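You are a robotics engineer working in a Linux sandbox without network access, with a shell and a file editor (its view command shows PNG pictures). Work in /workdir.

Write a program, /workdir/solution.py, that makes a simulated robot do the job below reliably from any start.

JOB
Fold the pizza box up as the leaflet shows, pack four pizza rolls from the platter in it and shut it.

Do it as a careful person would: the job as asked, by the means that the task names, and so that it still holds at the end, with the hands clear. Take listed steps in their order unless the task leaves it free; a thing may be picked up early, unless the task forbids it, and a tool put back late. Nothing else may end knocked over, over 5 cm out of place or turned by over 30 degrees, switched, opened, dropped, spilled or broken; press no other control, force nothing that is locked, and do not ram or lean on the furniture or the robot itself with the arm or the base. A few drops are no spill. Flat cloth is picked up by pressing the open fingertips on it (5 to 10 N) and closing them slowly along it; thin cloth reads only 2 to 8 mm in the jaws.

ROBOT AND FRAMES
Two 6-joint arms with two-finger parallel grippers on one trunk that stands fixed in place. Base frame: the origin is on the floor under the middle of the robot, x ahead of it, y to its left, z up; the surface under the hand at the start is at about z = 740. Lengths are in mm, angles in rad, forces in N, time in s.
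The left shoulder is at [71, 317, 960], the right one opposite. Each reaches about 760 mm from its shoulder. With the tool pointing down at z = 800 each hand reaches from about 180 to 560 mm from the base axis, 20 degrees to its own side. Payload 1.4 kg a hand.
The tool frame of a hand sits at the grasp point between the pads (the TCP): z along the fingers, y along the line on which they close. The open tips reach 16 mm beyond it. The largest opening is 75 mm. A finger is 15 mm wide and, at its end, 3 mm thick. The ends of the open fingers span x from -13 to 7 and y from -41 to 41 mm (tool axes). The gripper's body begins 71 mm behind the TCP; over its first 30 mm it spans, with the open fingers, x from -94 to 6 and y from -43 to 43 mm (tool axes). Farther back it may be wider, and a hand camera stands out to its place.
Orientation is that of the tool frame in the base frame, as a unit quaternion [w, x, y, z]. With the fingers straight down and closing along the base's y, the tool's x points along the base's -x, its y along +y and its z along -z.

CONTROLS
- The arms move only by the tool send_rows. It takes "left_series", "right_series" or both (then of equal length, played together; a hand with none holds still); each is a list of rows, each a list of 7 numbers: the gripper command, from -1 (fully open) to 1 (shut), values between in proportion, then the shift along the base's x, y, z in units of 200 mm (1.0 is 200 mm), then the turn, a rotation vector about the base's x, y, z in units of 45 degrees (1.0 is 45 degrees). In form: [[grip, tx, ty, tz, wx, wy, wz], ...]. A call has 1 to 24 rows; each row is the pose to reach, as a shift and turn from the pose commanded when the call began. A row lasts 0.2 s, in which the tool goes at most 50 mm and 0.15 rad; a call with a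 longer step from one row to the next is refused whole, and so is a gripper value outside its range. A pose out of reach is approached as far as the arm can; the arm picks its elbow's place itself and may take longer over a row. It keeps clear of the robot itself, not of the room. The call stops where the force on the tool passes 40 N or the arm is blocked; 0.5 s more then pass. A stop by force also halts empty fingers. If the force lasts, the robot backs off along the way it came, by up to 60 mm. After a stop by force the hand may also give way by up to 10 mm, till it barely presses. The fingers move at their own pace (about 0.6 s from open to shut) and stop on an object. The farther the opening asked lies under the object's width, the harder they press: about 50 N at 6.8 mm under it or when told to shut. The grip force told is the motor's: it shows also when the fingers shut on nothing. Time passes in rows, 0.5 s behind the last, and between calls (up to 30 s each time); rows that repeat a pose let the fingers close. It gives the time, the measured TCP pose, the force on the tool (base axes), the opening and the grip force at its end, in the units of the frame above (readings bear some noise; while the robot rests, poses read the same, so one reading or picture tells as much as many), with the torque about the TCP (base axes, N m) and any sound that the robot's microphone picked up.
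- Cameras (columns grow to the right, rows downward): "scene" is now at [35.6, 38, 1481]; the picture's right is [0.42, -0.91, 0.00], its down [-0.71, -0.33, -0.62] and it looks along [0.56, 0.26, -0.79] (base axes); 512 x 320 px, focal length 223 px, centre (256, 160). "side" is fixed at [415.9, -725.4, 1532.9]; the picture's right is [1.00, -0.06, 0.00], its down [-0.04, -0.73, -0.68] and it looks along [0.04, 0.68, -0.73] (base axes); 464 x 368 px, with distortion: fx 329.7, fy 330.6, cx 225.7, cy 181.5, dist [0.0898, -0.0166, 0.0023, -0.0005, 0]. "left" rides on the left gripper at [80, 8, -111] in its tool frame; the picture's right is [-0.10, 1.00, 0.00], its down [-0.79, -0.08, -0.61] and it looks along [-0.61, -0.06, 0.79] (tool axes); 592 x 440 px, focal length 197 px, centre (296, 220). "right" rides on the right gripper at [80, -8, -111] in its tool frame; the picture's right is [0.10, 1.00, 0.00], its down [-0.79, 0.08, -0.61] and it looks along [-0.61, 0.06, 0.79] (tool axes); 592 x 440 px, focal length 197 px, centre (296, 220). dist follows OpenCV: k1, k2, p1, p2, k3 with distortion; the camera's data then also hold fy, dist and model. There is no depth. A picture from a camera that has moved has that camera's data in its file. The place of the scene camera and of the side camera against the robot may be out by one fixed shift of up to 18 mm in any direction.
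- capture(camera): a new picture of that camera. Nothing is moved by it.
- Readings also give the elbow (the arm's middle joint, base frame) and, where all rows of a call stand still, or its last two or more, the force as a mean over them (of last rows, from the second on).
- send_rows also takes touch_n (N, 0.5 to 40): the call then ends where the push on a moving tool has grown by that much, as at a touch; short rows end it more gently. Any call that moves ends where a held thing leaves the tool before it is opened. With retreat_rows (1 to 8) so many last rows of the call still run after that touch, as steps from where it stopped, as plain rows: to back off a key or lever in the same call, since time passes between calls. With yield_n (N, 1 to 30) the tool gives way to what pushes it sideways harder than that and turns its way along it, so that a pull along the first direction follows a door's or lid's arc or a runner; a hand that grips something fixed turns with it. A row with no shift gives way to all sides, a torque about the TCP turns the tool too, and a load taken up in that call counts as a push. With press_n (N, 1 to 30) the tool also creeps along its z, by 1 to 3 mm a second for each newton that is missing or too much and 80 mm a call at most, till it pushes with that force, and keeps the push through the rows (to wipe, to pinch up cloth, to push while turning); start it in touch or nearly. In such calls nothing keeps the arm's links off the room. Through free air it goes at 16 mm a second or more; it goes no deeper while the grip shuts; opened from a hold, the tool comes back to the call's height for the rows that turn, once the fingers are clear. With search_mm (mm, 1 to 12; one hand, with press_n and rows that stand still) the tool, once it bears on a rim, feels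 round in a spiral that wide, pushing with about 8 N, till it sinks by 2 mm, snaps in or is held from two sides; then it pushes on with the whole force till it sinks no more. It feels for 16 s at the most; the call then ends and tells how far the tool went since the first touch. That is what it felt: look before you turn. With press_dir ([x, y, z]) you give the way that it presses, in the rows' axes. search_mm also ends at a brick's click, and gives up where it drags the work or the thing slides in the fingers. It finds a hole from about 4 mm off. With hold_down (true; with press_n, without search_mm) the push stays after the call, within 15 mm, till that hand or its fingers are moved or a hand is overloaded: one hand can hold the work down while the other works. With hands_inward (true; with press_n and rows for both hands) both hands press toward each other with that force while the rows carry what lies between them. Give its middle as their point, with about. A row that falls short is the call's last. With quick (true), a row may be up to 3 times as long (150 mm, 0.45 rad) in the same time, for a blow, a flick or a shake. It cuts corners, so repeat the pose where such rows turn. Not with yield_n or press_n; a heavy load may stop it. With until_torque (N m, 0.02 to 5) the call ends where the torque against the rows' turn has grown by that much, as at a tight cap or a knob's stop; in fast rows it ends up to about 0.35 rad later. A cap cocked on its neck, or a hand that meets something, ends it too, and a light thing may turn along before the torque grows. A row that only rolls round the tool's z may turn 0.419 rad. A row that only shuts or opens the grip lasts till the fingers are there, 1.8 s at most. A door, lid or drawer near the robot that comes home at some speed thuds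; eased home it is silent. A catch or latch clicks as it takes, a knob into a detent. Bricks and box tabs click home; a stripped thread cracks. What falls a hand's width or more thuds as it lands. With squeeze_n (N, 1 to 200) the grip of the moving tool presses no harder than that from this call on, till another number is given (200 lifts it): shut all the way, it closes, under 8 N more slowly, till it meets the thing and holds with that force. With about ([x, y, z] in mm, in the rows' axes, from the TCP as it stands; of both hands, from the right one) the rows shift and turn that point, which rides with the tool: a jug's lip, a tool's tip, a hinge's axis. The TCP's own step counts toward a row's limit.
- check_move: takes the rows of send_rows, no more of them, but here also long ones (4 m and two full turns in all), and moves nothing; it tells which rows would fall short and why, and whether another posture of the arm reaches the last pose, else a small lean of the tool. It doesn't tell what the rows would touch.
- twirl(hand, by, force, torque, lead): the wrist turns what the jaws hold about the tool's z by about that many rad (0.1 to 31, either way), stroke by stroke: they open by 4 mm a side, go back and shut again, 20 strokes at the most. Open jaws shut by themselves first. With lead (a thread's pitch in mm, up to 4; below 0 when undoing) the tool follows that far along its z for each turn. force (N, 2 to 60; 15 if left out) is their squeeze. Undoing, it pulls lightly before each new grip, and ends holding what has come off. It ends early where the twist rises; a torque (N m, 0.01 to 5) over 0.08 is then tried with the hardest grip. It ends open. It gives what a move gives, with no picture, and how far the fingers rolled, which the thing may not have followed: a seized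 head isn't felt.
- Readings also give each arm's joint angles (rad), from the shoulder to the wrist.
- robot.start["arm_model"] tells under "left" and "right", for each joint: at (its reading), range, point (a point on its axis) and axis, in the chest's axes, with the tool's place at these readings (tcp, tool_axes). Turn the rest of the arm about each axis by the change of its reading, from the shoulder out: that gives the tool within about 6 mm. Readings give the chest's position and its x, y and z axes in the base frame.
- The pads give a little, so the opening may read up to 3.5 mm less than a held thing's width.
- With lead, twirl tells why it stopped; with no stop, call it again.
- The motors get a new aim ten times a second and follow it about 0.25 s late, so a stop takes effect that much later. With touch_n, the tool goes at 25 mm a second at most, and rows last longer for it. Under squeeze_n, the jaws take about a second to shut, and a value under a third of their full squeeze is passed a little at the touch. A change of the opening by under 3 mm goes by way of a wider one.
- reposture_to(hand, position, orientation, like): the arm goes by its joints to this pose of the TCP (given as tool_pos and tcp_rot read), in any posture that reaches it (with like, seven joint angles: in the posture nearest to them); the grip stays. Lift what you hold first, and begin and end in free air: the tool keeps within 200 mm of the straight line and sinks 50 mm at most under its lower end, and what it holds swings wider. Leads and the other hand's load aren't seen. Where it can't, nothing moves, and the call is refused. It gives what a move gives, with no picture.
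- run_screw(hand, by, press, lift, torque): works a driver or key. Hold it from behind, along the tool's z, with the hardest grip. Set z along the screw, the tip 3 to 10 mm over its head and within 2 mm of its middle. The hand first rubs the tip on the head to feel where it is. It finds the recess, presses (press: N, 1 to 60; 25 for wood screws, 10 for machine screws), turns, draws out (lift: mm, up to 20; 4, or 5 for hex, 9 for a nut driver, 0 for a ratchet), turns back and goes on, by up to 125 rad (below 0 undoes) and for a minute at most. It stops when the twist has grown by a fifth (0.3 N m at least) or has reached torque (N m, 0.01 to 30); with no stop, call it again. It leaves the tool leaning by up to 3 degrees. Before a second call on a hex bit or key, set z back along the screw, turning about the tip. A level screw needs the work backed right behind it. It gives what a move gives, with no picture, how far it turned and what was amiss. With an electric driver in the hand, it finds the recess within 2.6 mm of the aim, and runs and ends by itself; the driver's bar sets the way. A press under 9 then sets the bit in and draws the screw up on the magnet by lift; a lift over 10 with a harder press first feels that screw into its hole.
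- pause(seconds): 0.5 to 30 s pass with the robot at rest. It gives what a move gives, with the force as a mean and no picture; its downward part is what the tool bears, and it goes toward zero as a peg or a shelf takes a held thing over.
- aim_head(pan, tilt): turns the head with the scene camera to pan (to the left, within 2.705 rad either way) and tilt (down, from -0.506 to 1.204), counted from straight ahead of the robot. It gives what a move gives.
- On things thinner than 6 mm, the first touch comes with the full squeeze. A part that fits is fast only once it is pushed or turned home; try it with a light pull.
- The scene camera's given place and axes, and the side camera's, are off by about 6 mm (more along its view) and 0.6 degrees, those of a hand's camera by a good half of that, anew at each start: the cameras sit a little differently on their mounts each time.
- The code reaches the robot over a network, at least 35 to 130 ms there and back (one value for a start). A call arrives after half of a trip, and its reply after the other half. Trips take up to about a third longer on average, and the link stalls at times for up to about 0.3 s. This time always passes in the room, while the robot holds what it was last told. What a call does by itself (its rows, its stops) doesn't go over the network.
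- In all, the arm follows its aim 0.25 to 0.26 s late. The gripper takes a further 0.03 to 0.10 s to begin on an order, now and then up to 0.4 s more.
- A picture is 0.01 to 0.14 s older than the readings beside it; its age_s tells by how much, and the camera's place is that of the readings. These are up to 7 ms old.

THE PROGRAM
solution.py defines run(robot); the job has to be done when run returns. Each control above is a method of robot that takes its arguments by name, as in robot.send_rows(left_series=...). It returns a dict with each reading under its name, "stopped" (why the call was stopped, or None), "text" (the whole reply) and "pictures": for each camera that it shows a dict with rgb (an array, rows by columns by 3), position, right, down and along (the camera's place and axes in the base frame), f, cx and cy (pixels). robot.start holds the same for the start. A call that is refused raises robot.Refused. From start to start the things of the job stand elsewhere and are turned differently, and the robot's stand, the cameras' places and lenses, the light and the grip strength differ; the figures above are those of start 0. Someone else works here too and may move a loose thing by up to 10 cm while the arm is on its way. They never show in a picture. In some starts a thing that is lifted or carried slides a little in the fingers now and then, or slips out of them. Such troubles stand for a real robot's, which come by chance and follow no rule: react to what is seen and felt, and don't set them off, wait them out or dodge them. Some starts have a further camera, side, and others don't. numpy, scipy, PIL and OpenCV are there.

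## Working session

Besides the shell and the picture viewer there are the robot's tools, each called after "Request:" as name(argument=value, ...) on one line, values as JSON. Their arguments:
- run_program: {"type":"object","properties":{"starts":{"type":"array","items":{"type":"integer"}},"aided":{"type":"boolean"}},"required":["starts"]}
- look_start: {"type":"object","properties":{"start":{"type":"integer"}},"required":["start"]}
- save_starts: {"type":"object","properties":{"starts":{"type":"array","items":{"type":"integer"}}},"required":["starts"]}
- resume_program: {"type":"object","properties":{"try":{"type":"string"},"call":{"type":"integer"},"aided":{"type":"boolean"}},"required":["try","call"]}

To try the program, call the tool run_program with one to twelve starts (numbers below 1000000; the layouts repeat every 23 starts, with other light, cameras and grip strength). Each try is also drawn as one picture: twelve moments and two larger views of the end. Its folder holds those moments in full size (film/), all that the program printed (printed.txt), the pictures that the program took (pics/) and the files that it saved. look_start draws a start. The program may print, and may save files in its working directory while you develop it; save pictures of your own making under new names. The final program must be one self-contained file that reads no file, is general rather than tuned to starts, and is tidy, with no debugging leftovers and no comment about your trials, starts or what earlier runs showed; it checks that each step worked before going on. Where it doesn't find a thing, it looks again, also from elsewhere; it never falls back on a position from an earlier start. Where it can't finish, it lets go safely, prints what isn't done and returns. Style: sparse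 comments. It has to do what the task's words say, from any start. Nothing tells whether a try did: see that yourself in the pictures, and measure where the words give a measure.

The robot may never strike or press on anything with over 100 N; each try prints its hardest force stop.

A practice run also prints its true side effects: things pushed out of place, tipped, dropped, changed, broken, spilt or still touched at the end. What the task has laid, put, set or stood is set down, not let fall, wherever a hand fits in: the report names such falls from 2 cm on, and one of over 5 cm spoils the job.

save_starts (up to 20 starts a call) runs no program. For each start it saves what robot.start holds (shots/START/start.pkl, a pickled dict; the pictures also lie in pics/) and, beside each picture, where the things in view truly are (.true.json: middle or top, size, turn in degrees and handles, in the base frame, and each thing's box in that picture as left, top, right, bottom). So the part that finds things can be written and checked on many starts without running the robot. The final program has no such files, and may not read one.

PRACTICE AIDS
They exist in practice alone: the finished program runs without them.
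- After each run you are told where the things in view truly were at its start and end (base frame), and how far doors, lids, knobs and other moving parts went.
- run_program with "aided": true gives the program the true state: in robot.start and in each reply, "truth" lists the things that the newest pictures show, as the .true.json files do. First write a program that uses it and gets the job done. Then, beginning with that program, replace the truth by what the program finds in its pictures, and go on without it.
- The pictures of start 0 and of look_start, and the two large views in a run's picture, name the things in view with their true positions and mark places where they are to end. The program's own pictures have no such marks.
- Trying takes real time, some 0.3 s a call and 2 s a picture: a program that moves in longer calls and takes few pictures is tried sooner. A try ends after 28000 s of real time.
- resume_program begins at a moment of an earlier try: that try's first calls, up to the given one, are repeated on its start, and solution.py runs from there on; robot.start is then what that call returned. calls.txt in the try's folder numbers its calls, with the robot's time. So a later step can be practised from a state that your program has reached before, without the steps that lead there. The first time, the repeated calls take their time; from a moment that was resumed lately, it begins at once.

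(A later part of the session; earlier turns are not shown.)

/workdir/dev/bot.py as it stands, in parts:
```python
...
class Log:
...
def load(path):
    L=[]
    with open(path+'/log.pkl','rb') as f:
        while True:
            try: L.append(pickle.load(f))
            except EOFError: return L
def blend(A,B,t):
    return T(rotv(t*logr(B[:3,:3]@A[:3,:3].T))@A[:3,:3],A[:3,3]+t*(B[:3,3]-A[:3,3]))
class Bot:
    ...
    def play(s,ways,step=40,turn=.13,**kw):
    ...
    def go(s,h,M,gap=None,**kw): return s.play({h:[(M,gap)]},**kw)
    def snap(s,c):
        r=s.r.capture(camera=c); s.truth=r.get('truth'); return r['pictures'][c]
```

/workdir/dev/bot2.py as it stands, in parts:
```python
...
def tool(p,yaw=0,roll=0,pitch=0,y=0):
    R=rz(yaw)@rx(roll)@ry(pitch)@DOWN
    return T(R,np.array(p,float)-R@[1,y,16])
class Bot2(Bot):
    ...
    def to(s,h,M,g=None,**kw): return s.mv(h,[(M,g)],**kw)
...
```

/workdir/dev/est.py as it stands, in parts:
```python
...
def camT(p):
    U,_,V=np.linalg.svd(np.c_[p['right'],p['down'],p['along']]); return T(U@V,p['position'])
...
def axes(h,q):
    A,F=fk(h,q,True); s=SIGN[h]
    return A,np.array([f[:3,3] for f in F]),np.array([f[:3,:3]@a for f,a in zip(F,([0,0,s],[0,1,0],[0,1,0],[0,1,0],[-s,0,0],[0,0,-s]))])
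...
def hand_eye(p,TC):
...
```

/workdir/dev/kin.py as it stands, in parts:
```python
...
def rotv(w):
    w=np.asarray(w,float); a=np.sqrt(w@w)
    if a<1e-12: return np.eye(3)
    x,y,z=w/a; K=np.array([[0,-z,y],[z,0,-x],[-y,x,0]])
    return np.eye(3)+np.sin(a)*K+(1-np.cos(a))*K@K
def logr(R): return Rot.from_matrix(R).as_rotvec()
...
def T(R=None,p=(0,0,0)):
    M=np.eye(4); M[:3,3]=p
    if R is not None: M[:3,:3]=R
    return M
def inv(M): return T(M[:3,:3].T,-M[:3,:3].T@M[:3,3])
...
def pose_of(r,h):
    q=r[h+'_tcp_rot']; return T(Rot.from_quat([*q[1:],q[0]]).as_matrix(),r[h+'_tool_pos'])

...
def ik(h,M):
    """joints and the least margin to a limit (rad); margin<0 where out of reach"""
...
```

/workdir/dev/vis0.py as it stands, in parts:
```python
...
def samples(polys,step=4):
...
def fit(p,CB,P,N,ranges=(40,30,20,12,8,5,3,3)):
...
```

View /workdir/tmp/m.png

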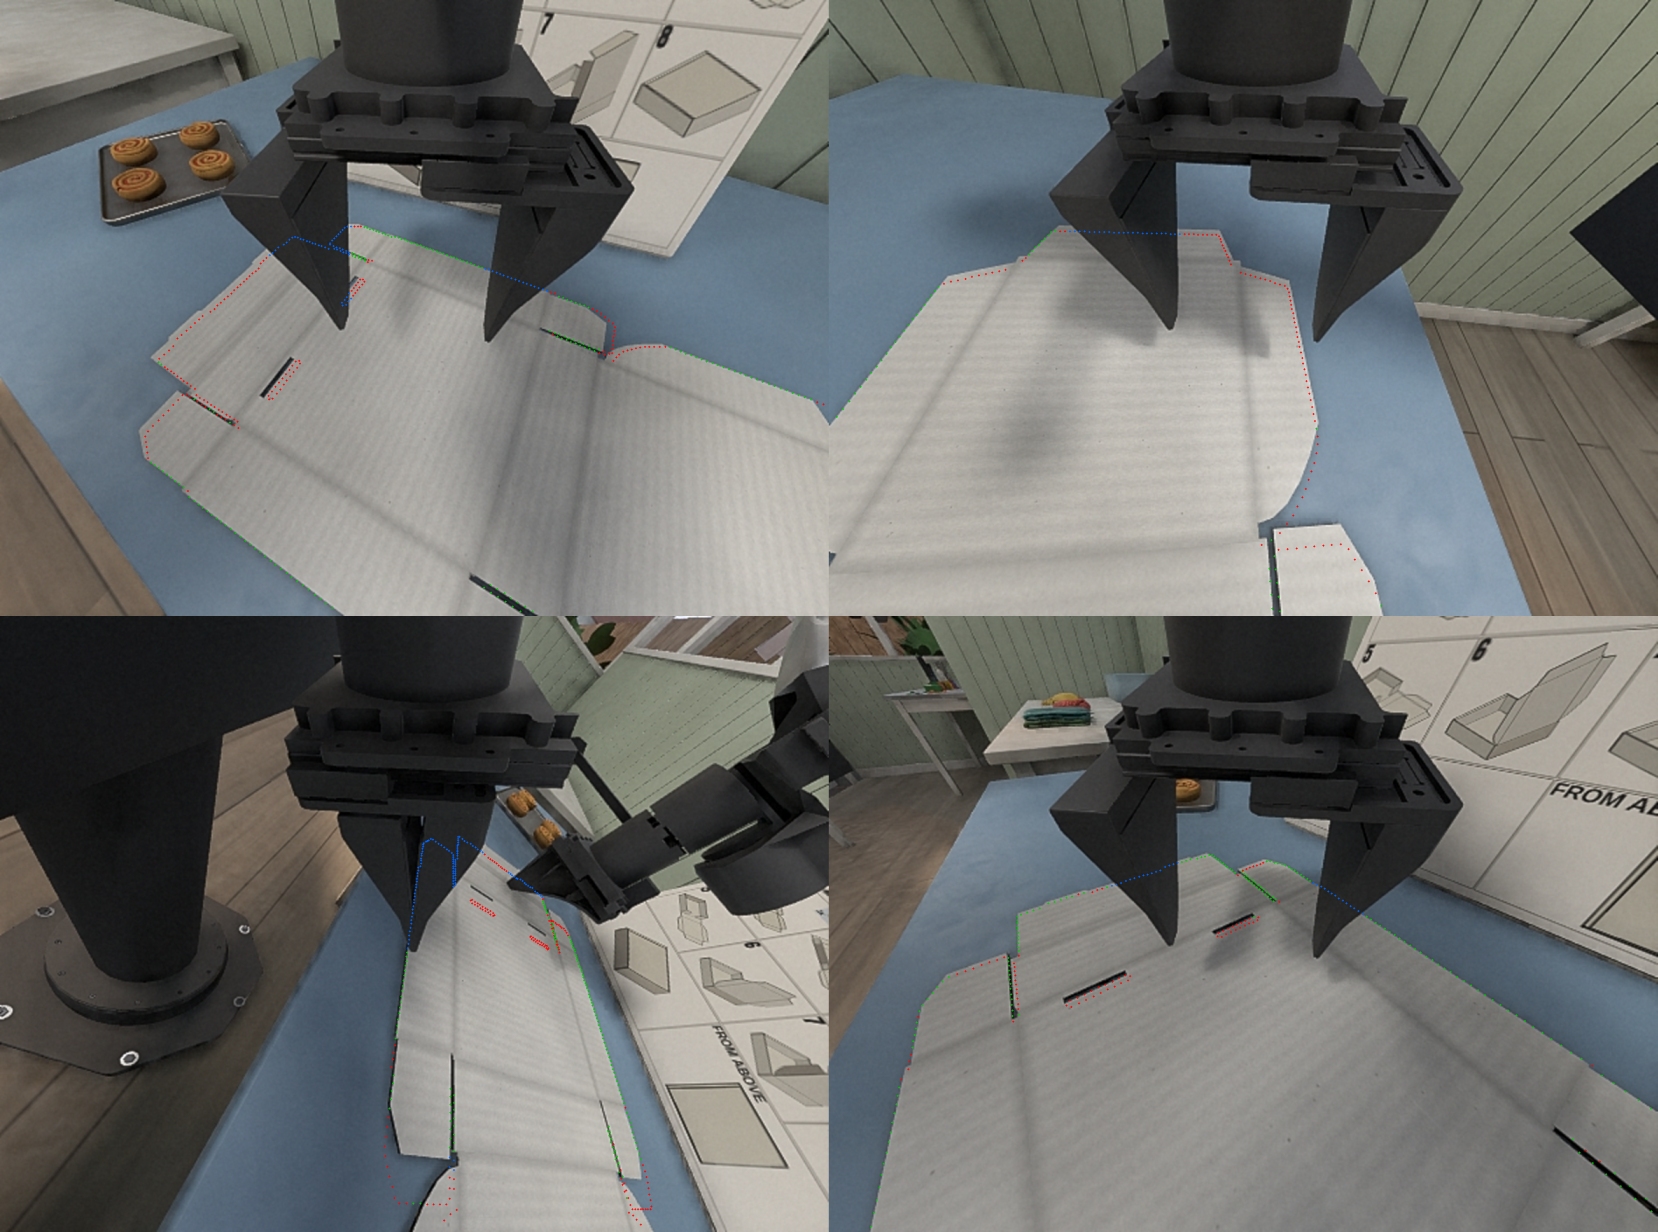

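```bash
cd /workdir; cat > dev/exp.py <<'E'
from bot2 import *
def run(robot):
    robot=Log(robot); b=Bot2(robot); rng=np.random.default_rng(1)
    park={'right':T(rz(-20)@DOWN,[350,-450,920]),'left':T(rz(20)@DOWN,[300,450,920])}
    b.go('left',park['left'])
    for h in('right','left'):
        M=tool([-60,0,100],-30) if h=='right' else tool([70,20,90],-140)
        b.to(h,M,75); b.snap(h); q0=ik(h,b.cmd[h])[0]
        for j in range(6):
            for sg in(1,-1):
                q=q0.copy(); q[j]+=sg*(.08 if j<3 else .15); b.play({h:[(fk(h,q),75),(fk(h,q0),75)]}); b.snap(h)
        n=0
        while n<22:
            yaw=rng.uniform(-130,30) if h=='right' else rng.uniform(-220,-50)
            M=tool([rng.uniform(-200,100) if h=='right' else rng.uniform(-50,150),rng.uniform(-110,110),rng.uniform(50,100)],yaw,rng.uniform(-35,35),rng.uniform(-20,15))
            W=b.B@M
            if min(ik(h,blend(b.cmd[h],W,t))[1] for t in np.linspace(0.1,1,10))<.12 or np.linalg.norm(logr(W[:3,:3]@b.cmd[h][:3,:3].T))>2.2: continue
            b.to(h,M,75); b.snap(h); n+=1
        b.go(h,park[h])
E
```

```text
(no output)
```

Request:
run_program(starts=[0,14], aided=true)

```text
start 0: the program ran to its end; ended at 160 s after 143 calls; force stops 0; side effects: none; picture: runs/006_start0/film.png
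truly, at the start (base frame, mm): pizza box middle [451.0, -81.0, 741.0], turned -172.0 degrees; pizza roll middle [540.0, 298.0, 754.0], turned 57.0 degrees; pizza box inside top [451.0, -82.0, 743.0], turned -172.0 degrees; pizza roll middle [577.0, 384.0, 754.0], turned -143.0 degrees; pizza roll middle [461.0, 332.0, 754.0], turned -23.0 degrees; pizza roll middle [498.0, 418.0, 754.0], turned 137.0 degrees; pizza box right front ear middle [320.0, 26.0, 741.0], turned to -0.0 degrees (shut 90.0, open 0.0); pizza box right side middle [336.0, -96.0, 741.0], turned to 0.0 degrees (shut 90.0, open 0.0); pizza box front wall middle [435.0, 39.0, 741.0], turned to -0.0 degrees (shut 90.0, open 0.0); pizza box wall top middle [432.0, 66.0, 741.0], turned to -0.0 degrees (shut 90.0, open 0.0); pizza box inner wall middle [428.0, 93.0, 741.0], turned to 0.0 degrees (shut 90.0, open 0.0); pizza box right back ear middle [352.0, -215.0, 741.0], turned to 0.0 degrees (shut 90.0, open 0.0); pizza box back wall middle [467.0, -200.0, 741.0], turned to -0.0 degrees (shut 90.0, open 0.0); pizza box left front ear middle [550.0, 56.0, 741.0], turned to -0.0 degrees (shut 90.0, open 0.0); pizza box left side middle [566.0, -65.0, 741.0], turned to 0.0 degrees (shut 90.0, open 0.0); pizza box right lid wing middle [377.0, -332.0, 741.0], turned to 0.0 degrees (shut 90.0, open 0.0)
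truly, at the end (base frame, mm): pizza box middle [451.0, -81.0, 741.0], turned -172.0 degrees; pizza roll middle [540.0, 298.0, 754.0], turned 57.0 degrees; pizza box inside top [451.0, -82.0, 743.0], turned -172.0 degrees; pizza roll middle [577.0, 384.0, 754.0], turned -143.0 degrees; pizza roll middle [461.0, 332.0, 754.0], turned -23.0 degrees; pizza roll middle [498.0, 418.0, 754.0], turned 137.0 degrees; pizza box right lid wing middle [377.0, -332.0, 741.0], turned to 0.0 degrees (shut 90.0, open 0.0); pizza box lid flap middle [496.0, -425.0, 741.0], turned to 0.0 degrees (shut 90.0, open 0.0); pizza box lid middle [482.0, -315.0, 741.0], turned to 0.0 degrees (shut 90.0, open 0.0); pizza box right back ear middle [352.0, -215.0, 741.0], turned to 0.0 degrees (shut 90.0, open 0.0); platter middle [519.0, 358.0, 745.0], turned -23.0 degrees; pizza box back wall middle [467.0, -200.0, 741.0], turned to -0.0 degrees (shut 90.0, open 0.0); pizza box left lid wing middle [587.0, -304.0, 741.0], turned to 0.0 degrees (shut 90.0, open 0.0); pizza box left back ear middle [581.0, -185.0, 741.0], turned to 0.0 degrees (shut 90.0, open 0.0); pizza box right side middle [336.0, -96.0, 741.0], turned to 0.0 degrees (shut 90.0, open 0.0); pizza box inner wall middle [428.0, 93.0, 741.0], turned to 0.0 degrees (shut 90.0, open 0.0)
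truly, parts that move: pizza box right front ear turns from 90 (shut) to 0 (open) degrees: -0 at the start, -0 to -0 on the way, -0 at the end; pizza box right side turns from 90 (shut) to 0 (open) degrees: 0 at the start, 0 to 0 on the way, 0 at the end; pizza box front wall turns from 90 (shut) to 0 (open) degrees: -0 at the start, -0 to -0 on the way, -0 at the end; pizza box wall top turns from 90 (shut) to 0 (open) degrees: -0 at the start, -0 to -0 on the way, -0 at the end; pizza box inner wall turns from 90 (shut) to 0 (open) degrees: 0 at the start, 0 to 0 on the way, 0 at the end; pizza box right back ear turns from 90 (shut) to 0 (open) degrees: 0 at the start, 0 to 0 on the way, 0 at the end; pizza box back wall turns from 90 (shut) to 0 (open) degrees: -0 at the start, -0 to -0 on the way, -0 at the end; pizza box left front ear turns from 90 (shut) to 0 (open) degrees: -0 at the start, -0 to -0 on the way, -0 at the end
REACH left -0.08
REACH left -0.08
REACH left -0.08
REACH left -0.08
REACH left -0.08
REACH left -0.08
REACH left -0.08
REACH left -0.191
   > 94.9 ['left hand out of reach, approached as far as the arm can: row 1 (row 1: joint 4 at its end (1 is at the shoulder); short by 8.0 mm and 0.035 rad)']
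REACH left -0.082
REACH left -0.081
REACH left -0.081
REACH left -0.081
REACH left -0.081

start 14: the program ran to its end; ended at 145 s after 143 calls; force stops 0; side effects: none; picture: runs/006_start14/film.png
truly, at the start (base frame, mm): pizza box middle [479.0, -61.0, 741.0], turned 171.0 degrees; pizza roll middle [419.0, 268.0, 754.0], turned -14.0 degrees; pizza box inside top [479.0, -62.0, 743.0], turned 171.0 degrees; pizza roll middle [513.0, 261.0, 754.0], turned 146.0 degrees; pizza roll middle [426.0, 354.0, 754.0], turned -94.0 degrees; pizza roll middle [519.0, 347.0, 754.0], turned 66.0 degrees; pizza box right side middle [365.0, -42.0, 741.0], turned to 0.0 degrees (shut 90.0, open 0.0); pizza box right front ear middle [384.0, 79.0, 741.0], turned to -0.0 degrees (shut 90.0, open 0.0); platter middle [469.0, 308.0, 745.0], turned -94.0 degrees; pizza box right back ear middle [346.0, -161.0, 741.0], turned to 0.0 degrees (shut 90.0, open 0.0); pizza box front wall middle [498.0, 59.0, 741.0], turned to -0.0 degrees (shut 90.0, open 0.0); pizza box wall top middle [502.0, 86.0, 741.0], turned to -0.0 degrees (shut 90.0, open 0.0); pizza box back wall middle [460.0, -180.0, 741.0], turned to -0.0 degrees (shut 90.0, open 0.0); pizza box inner wall middle [507.0, 112.0, 741.0], turned to 0.0 degrees (shut 90.0, open 0.0); pizza box right lid wing middle [336.0, -280.0, 741.0], turned to 0.0 degrees (shut 90.0, open 0.0); pizza box left side middle [593.0, -79.0, 741.0], turned to 0.0 degrees (shut 90.0, open 0.0)
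truly, at the end (base frame, mm): pizza box middle [479.0, -61.0, 741.0], turned 171.0 degrees; pizza roll middle [419.0, 268.0, 754.0], turned -14.0 degrees; pizza box inside top [479.0, -62.0, 743.0], turned 171.0 degrees; pizza roll middle [513.0, 261.0, 754.0], turned 146.0 degrees; pizza roll middle [426.0, 354.0, 754.0], turned -94.0 degrees; pizza roll middle [519.0, 347.0, 754.0], turned 66.0 degrees; pizza box lid flap middle [423.0, -404.0, 741.0], turned to 0.0 degrees (shut 90.0, open 0.0); pizza box right lid wing middle [336.0, -280.0, 741.0], turned to 0.0 degrees (shut 90.0, open 0.0); pizza box lid middle [441.0, -294.0, 741.0], turned to 0.0 degrees (shut 90.0, open 0.0); platter middle [469.0, 308.0, 745.0], turned -94.0 degrees; pizza box left lid wing middle [545.0, -314.0, 741.0], turned to 0.0 degrees (shut 90.0, open 0.0); pizza box right back ear middle [346.0, -161.0, 741.0], turned to 0.0 degrees (shut 90.0, open 0.0); pizza box back wall middle [460.0, -180.0, 741.0], turned to -0.0 degrees (shut 90.0, open 0.0); pizza box left back ear middle [574.0, -198.0, 741.0], turned to 0.0 degrees (shut 90.0, open 0.0); pizza box right front ear middle [384.0, 79.0, 741.0], turned to -0.0 degrees (shut 90.0, open 0.0); pizza box inner wall middle [507.0, 112.0, 741.0], turned to 0.0 degrees (shut 90.0, open 0.0)
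truly, parts that move: pizza box right side turns from 90 (shut) to 0 (open) degrees: 0 at the start, 0 to 0 on the way, 0 at the end; pizza box right front ear turns from 90 (shut) to 0 (open) degrees: -0 at the start, -0 to -0 on the way, -0 at the end; pizza box right back ear turns from 90 (shut) to 0 (open) degrees: 0 at the start, 0 to 0 on the way, 0 at the end; pizza box front wall turns from 90 (shut) to 0 (open) degrees: -0 at the start, -0 to -0 on the way, -0 at the end; pizza box wall top turns from 90 (shut) to 0 (open) degrees: -0 at the start, -0 to -0 on the way, -0 at the end; pizza box back wall turns from 90 (shut) to 0 (open) degrees: -0 at the start, -0 to -0 on the way, -0 at the end; pizza box inner wall turns from 90 (shut) to 0 (open) degrees: 0 at the start, 0 to 0 on the way, 0 at the end; pizza box right lid wing turns from 90 (shut) to 0 (open) degrees: 0 at the start, 0 to 0 on the way, 0 at the end
REACH left -0.08
REACH left -0.08
REACH left -0.08
REACH left -0.08
REACH left -0.08
REACH left -0.08
REACH left -0.08
REACH left -0.183
   > 88.3 ['left hand out of reach, approached as far as the arm can: row 2 (row 2: joint 4 at its end (1 is at the shoulder); short by 14.0 mm and 0.07 rad)']
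REACH left -0.082
REACH left -0.081
REACH left -0.081
REACH left -0.081
REACH left -0.081
```

```bash
cd /workdir; cat > dev/calfit.py <<'E'
import sys; sys.path.insert(0,'/workdir/dev')
from bot import load,pose_of,pickle
from est import *
import vis0
from scipy.optimize import least_squares
np.set_printoptions(precision=1,suppress=True,linewidth=200)
def data(run):
    L=load(run); th={t['name']:t for n,k,r in L for t in r.get('truth',[])}
    b=np.array(th['pizza box']['centre']); d=np.array(th['pizza box inner wall']['pivot'])-th['pizza box lid']['pivot']
    B=T(rotv([0,0,np.arctan2(d[1],d[0])]),[b[0],b[1],741.5])
    P,N=vis0.samples([(vis0.HALF,1),(vis0.SLOT,-1)]); D={'left':[],'right':[]}; S=[]
    for n,k,r in L:
        if n=='send_rows': last=r
        if n=='capture' and k['camera'] in D: S.append((k['camera'],last,r['pictures'][k['camera']]))
    for h in H:
        A=[hand_eye(p,inv(pose_of(last,h))@camT(p)) for hh,last,p in S if hh==h]; A=[a for a in A if a is not None]
        TC=A[0]; TC[:3,3]=np.median([a[:3,3] for a in A],0)
        for hh,last,p in S:
            if hh!=h: continue
            Tt=pose_of(last,h); C=Tt@TC; best=None
            for sh in(0,-15,15,-30,30):
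                CB,ok,res,y=vis0.fit(p,inv(C)@B@T(None,[sh,0,0]),P,N)
                sc=(abs(res)<.8).sum()
                if best is None or sc>best[0]: best=(sc,sc/ok.sum(),CB)
            if best[0]>120 and best[1]>.75: D[h].append((ik(h,Tt)[0],Tt,B@inv(best[2])@inv(TC)))
    return D
if __name__=='__main__':
    pickle.dump([data(r) for r in sys.argv[1:]],open('tmp/cal.pkl','wb'))
E
python3 dev/calfit.py runs/006_start0 runs/006_start14
cat > tmp/c.py <<'E'
import sys; sys.path.insert(0,'/workdir/dev')
from calfit import *
for D in pickle.load(open('tmp/cal.pkl','rb')):
  for h in H:
    print(h)
    for q,Tt,M in D[h][:13 if h=='left' else 99]:
        print(np.degrees(q).round(),M[:3,3]-Tt[:3,3],np.degrees(logr(M[:3,:3]@Tt[:3,:3].T)),np.degrees(ik(h,M)[0]-q))
  break
E
python3 tmp/c.py
```

```text
left
[41. 72. 24. 85. 90. -1.] [  5.1 -12.2   8.8] [-2.8 -2.9 -2.2] [ 0.8 -3.6  4.5 -5.  -0.2 -1.4]
[41. 72. 23. 86. 90. -1.] [-1.2 -4.5 -1.2] [-1.3 -1.  -2.2] [ 0.5 -4.4  8.8 -6.  -0.3 -1.6]
[41. 74. 19. 88. 90. -1.] [-1.9 -7.  -0.9] [-1.2 -1.1 -2.4] [ 0.8 -4.7  9.3 -6.3 -0.2 -1.6]
[41. 76. 16. 89. 90. -1.] [-0.3 -6.9 -1.7] [-1.1 -1.  -2.2] [ 0.7 -4.1  8.4 -5.8 -0.1 -1.5]
[41. 74. 19. 88. 90. -1.] [-0.7 -4.8 -2.6] [-1.1 -1.2 -2.2] [ 0.6 -5.5 11.3 -7.5 -0.1 -1.5]
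[41. 74. 16. 89. 90. -1.] [ 0.5 -6.  -1.9] [-1.  -1.  -2.2] [ 0.6 -3.9  8.  -5.6 -0.1 -1.6]
[41. 74. 19. 88. 90. -1.] [-1.2 -6.5 -0. ] [-1.3 -1.  -2.4] [ 0.7 -4.4  8.5 -5.7 -0.3 -1.6]
[41. 71. 25. 86. 90. -1.] [-1.4 -5.2 -1.4] [-1.3 -1.  -2.2] [ 0.6 -3.8  7.5 -5.4 -0.3 -1.5]
[41. 74. 18. 89. 90. -1.] [ 0.4 -8.2  1.4] [-1.7 -1.8 -2.4] [ 0.8 -5.6 10.5 -7.3 -0.2 -1.6]
[41. 72. 21. 87. 90. -1.] [-1.3 -6.7  0.1] [-1.1 -1.3 -2.2] [ 0.8 -4.   7.7 -5.4 -0.  -1.4]
[41. 72. 21. 87. 90. -1.] [-0.7 -5.2 -0.5] [-1.4 -1.1 -2.1] [ 0.6 -4.6  9.  -6.2 -0.3 -1.6]
[41. 72. 22. 86. 90. -1.] [-1.8 -5.9 -0.8] [-1.3 -1.2 -2.2] [ 0.7 -4.7  9.3 -6.3 -0.2 -1.5]
[41. 72. 21. 87. 90. -1.] [-1.3 -5.6 -0.6] [-1.3 -1.3 -2.3] [ 0.7 -4.9  9.5 -6.4 -0.1 -1.6]
right
[ 26.  47.  66.  66.  90. -42.] [  0.3 -10.3   1.3] [-3.4  3.8 -1.3] [-0.8  5.  -8.3  8.2  1.4  0.6]
[ 26.  47.  67.  66.  90. -42.] [  1.8 -11.8   2. ] [-3.2  3.7 -1.5] [-1.1  4.9 -8.4  8.1  1.3  0.5]
[ 26.  47.  66.  67.  90. -42.] [  1.8 -11.4   1.6] [-3.2  3.8 -1.6] [-1.   5.2 -8.8  8.4  1.2  0.6]
[ 26.  48.  66.  66.  90. -42.] [  1.4 -10.5   1.3] [-3.3  3.8 -1.4] [-0.9  5.2 -8.8  8.4  1.3  0.6]
[ 26.  47.  66.  66.  90. -42.] [  1.7 -10.8   2. ] [-3.2  3.8 -1.4] [-1.   5.2 -8.9  8.5  1.3  0.5]
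[ 26.  47.  66.  67.  90. -42.] [  1.4 -10.3   1.3] [-3.1  3.9 -1.5] [-0.9  5.3 -8.9  8.5  1.1  0.6]
[ 26.  47.  66.  67.  90. -42.] [  1.  -11.3   1.4] [-3.3  3.8 -1.6] [-0.9  5.1 -8.5  8.3  1.4  0.7]
[ 26.  47.  67.  66.  90. -42.] [  1.7 -11.8   0.5] [-3.2  4.2 -1.5] [-1.1  5.5 -9.1  8.7  1.1  0.4]
[ 26.  47.  66.  67.  90. -42.] [  2.3 -12.2   1.5] [-3.2  3.9 -1.6] [-1.2  5.4 -9.1  8.7  1.2  0.5]
[ 26.  47.  67.  67.  90. -42.] [  2.4 -11.9   1.4] [-3.2  3.7 -1.6] [-1.1  5.1 -8.6  8.2  1.3  0.5]
[ 26.  47.  66.  66.  90. -42.] [  0.6 -10.4   1.7] [-3.3  3.8 -1.4] [-0.8  5.  -8.5  8.3  1.3  0.6]
[ 26.  47.  66.  67.  90. -42.] [  1.8 -12.4   0.9] [-3.3  3.9 -1.4] [-1.1  5.2 -8.6  8.3  1.3  0.3]
[ 26.  47.  66.  67.  90. -42.] [  1.4 -11.2   2.3] [-3.4  3.7 -1.4] [-0.9  5.  -8.6  8.4  1.5  0.6]
[12. 53. 69. 73. 88. 11.] [ 1.5 -5.3  5.6] [-2.2  4.  -1. ] [-0.4  4.8 -8.4  8.1  1.1  0.9]
[ 45.  34. 108.  18. 109. -77.] [  5.4 -17.8  -6.4] [-3.8  2.4 -1.7] [-1.9  2.2 -2.9  4.8  0.9 -0.5]
[ 22.  35.  94.  56.  94. -41.] [  3.6 -10.6   6.5] [-2.7  4.  -1.4] [-1.3  3.9 -6.7  7.5  1.1  0.2]
[ -7.  30. 102.  48.  64.  -5.] [0.1 0.2 0.7] [-0.1  5.3 -1. ] [ 0.2  3.9 -5.5  6.3  0.7  1.4]
[ -7.  38.  88.  52.  64. -16.] [-0.4 -0.3  0.7] [-0.1  5.1 -1.3] [ 0.1  4.  -6.3  6.7  0.7  1.6]
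[ 38.  50.  65.  77. 111.  37.] [  4.  -12.8   3.8] [-3.5  1.6 -1. ] [-1.2  2.8 -4.4  5.2  1.8  0.3]
[ 31.  53.  70.  70. 100. -80.] [  3.5 -11.7   5.1] [-3.3  1.7 -1. ] [-1.   2.7 -4.9  5.4  1.9  0.5]
[  8.  19. 122.  31.  81. -93.] [-1.4 -7.1 -4.7] [-0.8  4.7 -1.6] [-1.   3.6 -4.6  5.6  0.3  0.6]
[ 16.  35. 102.  26.  93. -63.] [-0.8 -8.8 -4.5] [-1.5  4.6 -1.7] [-1.   3.5 -5.7  7.1  0.4  0.7]
[21. 47. 71. 52. 85. 37.] [ -1.1 -10.9  -3.9] [-2.7  4.3 -1.8] [-0.9  4.  -6.3  7.3  1.1  0.7]
[ 32.  34.  97.  49.  77. -74.] [  2.5 -17.1  -0.2] [-4.1  3.4 -1.5] [-1.6  3.2 -4.7  6.6  1.8 -0. ]
[  18.   35.  104.   23.   91. -109.] [-0.4 -9.5 -6.8] [-0.8  4.2 -1.6] [-1.2  2.7 -4.7  6.2 -0.3  0.5]
[ 11.  61.  48.  80.  83. -69.] [-4.  -5.  -0.8] [-2.1  4.9 -0.8] [ -0.2   7.9 -13.8  11.    1.    0.9]
[ 41.  42.  82.  48.  91. -21.] [  0.5 -16.5  -2.2] [-4.4  2.8 -1.3] [-1.1  2.8 -4.   6.1  1.6  0. ]
[ 47.  46.  76.  68. 100. -76.] [  7.  -17.6   2. ] [-4.5  1.1 -1.5] [-1.6  2.7 -3.6  5.1  2.2  0.3]
[ 24.  43.  82.  30.  89. -57.] [ -2.2 -11.   -6.6] [-2.7  3.9 -1.7] [-0.7  3.1 -5.2  6.8  1.2  0.7]
[ 30.  54.  55.  57.  84. -18.] [ -0.9 -15.2  -3.4] [-3.7  3.7 -1.7] [-1.   4.8 -8.3  8.6  1.5  0.5]
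[ 25.  27. 111.  16.  92. -97.] [  0.3 -11.   -9.5] [-2.2  3.9 -1.7] [-1.   2.8 -4.   5.7  0.7  0.5]
[38. 41. 85. 43. 86. 39.] [  2.3 -18.   -4.5] [-4.2  3.2 -1.6] [-1.6  2.8 -4.   6.3  1.3 -0.2]
[ 27.  30. 108.   8.  98. -66.] [  0.1 -10.6 -10.4] [-2.3  4.  -1.6] [-1.   2.8 -4.   5.9  0.5  0.4]
[  26.   39.   89.   72.   96. -101.] [  6.  -10.7   5.6] [-3.3  2.6 -0.8] [-1.2  3.6 -5.8  6.   1.9  0.4]
[  3.  21. 114.  29.  79.  -9.] [-2.7 -2.1 -3.9] [-0.6  4.9 -1.3] [-0.1  3.5 -4.6  5.8  0.7  1.1]
```

```bash
cd /workdir; cat > tmp/c.py <<'E'
import sys; sys.path.insert(0,'/workdir/dev')
from calfit import *
np.set_printoptions(precision=2,suppress=True,linewidth=200)
def grav(h,q):
    A,F=fk(h,q,True); s=SIGN[h]
    m=[(1,ap(F[1],[0,0,132]),1.3),(2,ap(F[2],[122,0,55]),1.0),(3,ap(F[3],[0,0,-50]),.45),(4,ap(F[4],[0,0,-10]),.4),(5,ap(F[5],[-10,0,-75]),.75)]
    ax=[[0,0,s],[0,1,0],[0,1,0],[0,1,0],[-s,0,0],[0,0,-s]]
    return np.array([sum(np.cross(c-F[j][:3,3],[0,0,-9.81e-3*w])@(F[j][:3,:3]@ax[j]) for i,c,w in m if i>=j) for j in range(6)])
def cols(h,q):
    A,pt,ax=axes(h,q); _,F=fk(h,q,True); p=A[:3,3]
    tw=lambda c,w:np.r_[np.cross(w,p-c)*np.pi/180,np.array(w)*4.]
    tr=lambda v:np.r_[v,0,0,0]
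    Jq=np.array([tw(pt[j],ax[j]) for j in range(6)]).T; E=np.eye(3)
    return dict(off=Jq*4,scale=Jq*(q-[.4,.7,1.4,.9,1.57,0])*2,grav=Jq*grav(h,q)*[0,.3,.3,2,2,2],quad=Jq*(q-[.4,.7,1.4,.9,1.57,0])**2*2,
      baserot=np.array([tw(pt[0],e) for e in E[:2]]).T*2,basepos=np.array([tr(e) for e in E]).T*8,
      toolrot=np.array([tw(p,e) for e in A[:3,:3].T]).T*.4,toolrotbig=np.array([tw(p,e) for e in A[:3,:3].T]).T*3,toolpos=np.array([tr(e) for e in A[:3,:3].T]).T*8,
      linkpos=np.array([tr(e) for f in F[:5] for e in f[:3,:3].T]).T*5,linkrot=np.array([tw(f[:3,3],e) for f in F[:5] for e in f[:3,:3].T]).T*2,
      box=np.array([tr(E[0])*.4,tr(E[1])*.4,tw([450,-80,0],E[2])*.1]).T)
for D in pickle.load(open('tmp/cal.pkl','rb')):
  for h in H:
    d=D[h][10:]; C=[cols(h,q) for q,_,_ in d]; y=np.concatenate([np.r_[M[:3,3]-Tt[:3,3],4*np.degrees(logr(M[:3,:3]@Tt[:3,:3].T))] for q,Tt,M in d])
    print(h,len(d))
    for ex in([],['scale'],['grav'],['baserot'],['basepos'],['toolpos'],['toolrotbig'],['linkpos'],['linkrot'],['scale','quad'],['grav','baserot'],['grav','scale'],['baserot','basepos','grav'],['baserot','toolpos','grav'],['linkpos','linkrot','grav','baserot','basepos','toolpos']):
        ks=['off','toolrot','box']+ex; A=np.vstack([np.hstack([c[k] for k in ks]) for c in C])
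        Hs=A.T@A+np.eye(A.shape[1]); x=np.linalg.solve(Hs,A.T@y); r=y-A@x
        print(' ',ex,'rms',r.reshape(-1,6).std(0),'nll %.0f'%(r@r+x@x+np.linalg.slogdet(Hs)[1]),np.r_[x[:6]*4,x[12:]] if len(ex)==1 and len(x)<20 else '')
E
python3 tmp/c.py | cut -c1-200
```

```text
left 24
  [] rms [0.99 1.19 0.98 0.61 0.87 0.59] nll 221 
  ['scale'] rms [0.88 1.01 0.64 0.72 0.63 0.62] nll 208 [ 0.54 -1.18  1.77 -2.28 -0.14 -2.05  0.11 -0.11 -0.36 -0.3  -0.29 -0.02]
  ['grav'] rms [0.87 1.1  0.57 0.7  0.63 0.62] nll 203 [ 0.61 -2.01  1.16 -2.11 -0.14 -2.15  0.    0.3   0.2   0.13  0.4   0.5 ]
  ['baserot'] rms [1.01 1.15 1.03 0.66 0.74 0.53] nll 224 [ 0.62 -1.63  1.29 -1.96 -0.32 -2.37  0.32  0.22]
  ['basepos'] rms [0.93 0.94 0.58 0.59 0.68 0.61] nll 157 [-0.23  0.01  0.61 -2.23 -0.27 -2.59 -1.1  -0.38  0.45]
  ['toolpos'] rms [0.73 0.9  0.67 0.62 0.89 0.59] nll 196 [ 0.61 -0.17  0.93 -2.28 -0.18 -2.15  0.17  0.03 -0.51]
  ['toolrotbig'] rms [0.99 1.19 0.97 0.62 0.88 0.59] nll 232 [ 0.62 -0.83  1.25 -1.95 -0.17 -2.47 -0.01 -0.07 -0.1 ]
  ['linkpos'] rms [0.73 0.87 0.53 0.58 0.71 0.61] nll 167 
  ['linkrot'] rms [1.   1.23 0.91 0.61 0.68 0.47] nll 235 
  ['scale', 'quad'] rms [0.82 0.89 0.64 0.73 0.69 0.62] nll 226 
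  ['grav', 'baserot'] rms [0.91 1.1  0.6  0.7  0.56 0.52] nll 206 
  ['grav', 'scale'] rms [0.84 0.88 0.57 0.73 0.61 0.63] nll 211 
  ['baserot', 'basepos', 'grav'] rms [0.79 0.84 0.54 0.45 0.48 0.55] nll 159 
  ['baserot', 'toolpos', 'grav'] rms [0.75 0.88 0.6  0.7  0.53 0.5 ] nll 201 
  ['linkpos', 'linkrot', 'grav', 'baserot', 'basepos', 'toolpos'] rms [0.6  0.59 0.5  0.45 0.41 0.46] nll 206 
right 25
  [] rms [2.26 3.29 1.32 1.86 1.55 0.64] nll 883 
  ['scale'] rms [1.51 1.79 1.41 1.84 1.63 1.45] nll 570 [-0.74  2.81 -4.5   6.21  1.11  0.57 -0.78  0.14  0.24 -0.39  0.46 -0.01]
  ['grav'] rms [1.42 3.15 1.36 1.93 1.44 0.74] nll 743 [-0.8   2.97 -3.54  5.83  1.02  0.63  0.   -0.18 -0.1   0.44 -1.44  0.21]
  ['baserot'] rms [2.32 2.45 1.29 1.68 1.44 0.64] nll 703 [-0.77  4.83 -3.33  5.45  1.16  1.06  0.49 -1.17]
  ['basepos'] rms [1.62 1.34 1.25 1.77 1.37 0.62] nll 373 [ 0.58  0.15  0.64  3.83  1.17  1.37  2.4  -0.54  0.22]
  ['toolpos'] rms [1.99 3.4  1.37 1.84 1.55 0.64] nll 895 [-0.78  2.19 -2.97  5.23  1.16  1.33  0.01 -0.03 -0.18]
  ['toolrotbig'] rms [2.25 3.3  1.32 1.86 1.54 0.64] nll 894 [-0.77  2.01 -2.99  5.41  1.17  0.89 -0.01  0.05  0.15]
  ['linkpos'] rms [1.16 3.15 1.32 1.72 1.51 0.63] nll 655 
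  ['linkrot'] rms [2.09 3.36 1.37 1.73 1.32 0.76] nll 859 
  ['scale', 'quad'] rms [1.59 1.74 1.29 1.79 1.63 1.44] nll 578 
  ['grav', 'baserot'] rms [1.43 2.47 1.16 1.67 1.43 0.64] nll 600 
  ['grav', 'scale'] rms [1.3  1.82 1.5  1.75 1.35 1.42] nll 545 
  ['baserot', 'basepos', 'grav'] rms [1.19 0.85 1.11 0.91 1.24 0.62] nll 266 
  ['baserot', 'toolpos', 'grav'] rms [1.44 2.45 1.15 1.65 1.45 0.64] nll 615 
  ['linkpos', 'linkrot', 'grav', 'baserot', 'basepos', 'toolpos'] rms [1.02 0.78 1.06 0.92 1.18 0.62] nll 313 
left 25
  [] rms [1.14 1.48 1.36 0.9  0.74 0.97] nll 290 
  ['scale'] rms [1.04 1.28 1.08 0.94 0.82 1.  ] nll 277 [ 0.25 -1.34  2.46 -2.29  1.17  4.65 -0.05 -0.27 -0.48 -0.33 -0.17  0.01]
  ['grav'] rms [1.15 1.38 1.08 0.94 0.77 0.97] nll 281 [ 0.22 -2.07  1.83 -2.01  1.14  4.58  0.    0.26  0.18  0.07  0.15  0.7 ]
  ['baserot'] rms [1.05 1.34 1.2  0.74 0.69 0.74] nll 254 [ 0.22 -0.45  1.89 -1.89  0.38  4.31  0.19 -0.47]
  ['basepos'] rms [0.97 1.47 1.06 0.87 0.77 0.96] nll 244 [-0.02 -0.11  1.12 -2.11  1.12  4.54 -0.7   0.14  0.44]
  ['toolpos'] rms [1.03 1.44 1.18 0.91 0.73 0.97] nll 284 [ 0.24 -0.65  1.78 -2.12  1.12  4.56  0.09  0.01 -0.31]
  ['toolrotbig'] rms [1.14 1.48 1.36 0.9  0.73 0.97] nll 301 [ 0.23 -1.02  1.93 -1.91  1.13  4.34  0.   -0.03 -0.08]
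  ['linkpos'] rms [0.82 1.   0.66 0.86 0.79 1.  ] nll 211 
  ['linkrot'] rms [1.05 1.3  1.37 0.9  0.74 0.8 ] nll 293 
  ['scale', 'quad'] rms [0.93 1.19 0.99 1.01 0.82 0.9 ] nll 281 
  ['grav', 'baserot'] rms [1.03 1.18 0.79 0.68 0.76 0.75] nll 233 
  ['grav', 'scale'] rms [1.03 1.29 1.02 0.94 0.8  0.98] nll 284 
  ['baserot', 'basepos', 'grav'] rms [0.8  1.07 0.74 0.6  0.76 0.75] nll 202 
  ['baserot', 'toolpos', 'grav'] rms [0.94 1.21 0.74 0.68 0.73 0.75] nll 241 
  ['linkpos', 'linkrot', 'grav', 'baserot', 'basepos', 'toolpos'] rms [0.73 0.86 0.53 0.63 0.7  0.74] nll 249 
right 25
  [] rms [1.4  1.17 1.44 1.63 1.15 0.55] nll 342 
  ['scale'] rms [0.98 1.07 0.77 1.48 1.05 0.58] nll 279 [ 1.8  -1.75  2.21 -2.47  3.75 -1.83  0.06  0.19 -0.35 -0.51 -0.09  0.02]
  ['grav'] rms [0.85 1.1  0.79 1.46 1.08 0.51] nll 259 [ 1.82 -3.13  1.58 -2.42  3.79 -1.87  0.    0.47  0.27  0.29  0.23  0.22]
  ['baserot'] rms [1.4  1.2  1.31 1.46 1.11 0.68] nll 332 [ 1.79 -0.83  1.7  -2.27  3.38 -1.99 -0.08 -0.32]
  ['basepos'] rms [1.52 1.11 0.74 1.5  1.05 0.56] nll 282 [ 1.06 -0.14  0.93 -2.73  3.7  -2.2  -0.86  0.49  0.73]
  ['toolpos'] rms [0.92 1.05 1.07 1.59 1.16 0.57] nll 301 [ 1.81 -0.74  1.61 -2.74  3.7  -1.24  0.09 -0.1  -0.57]
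  ['toolrotbig'] rms [1.34 1.17 1.45 1.64 1.17 0.56] nll 343 [ 1.83 -1.34  1.64 -2.19  3.73 -2.32  0.01 -0.33  0.37]
  ['linkpos'] rms [0.93 0.92 0.71 1.49 1.04 0.56] nll 259 
  ['linkrot'] rms [1.3  1.21 1.31 1.47 1.06 0.43] nll 341 
  ['scale', 'quad'] rms [0.91 1.06 0.81 1.47 1.05 0.59] nll 297 
  ['grav', 'baserot'] rms [0.84 1.1  0.77 1.28 1.06 0.53] nll 255 
  ['grav', 'scale'] rms [0.86 1.11 0.69 1.4  1.04 0.51] nll 272 
  ['baserot', 'basepos', 'grav'] rms [0.86 0.96 0.71 1.12 1.04 0.53] nll 232 
  ['baserot', 'toolpos', 'grav'] rms [0.73 1.   0.77 1.29 1.01 0.54] nll 260 
  ['linkpos', 'linkrot', 'grav', 'baserot', 'basepos', 'toolpos'] rms [0.64 0.89 0.6  1.09 0.94 0.44] nll 271 
```

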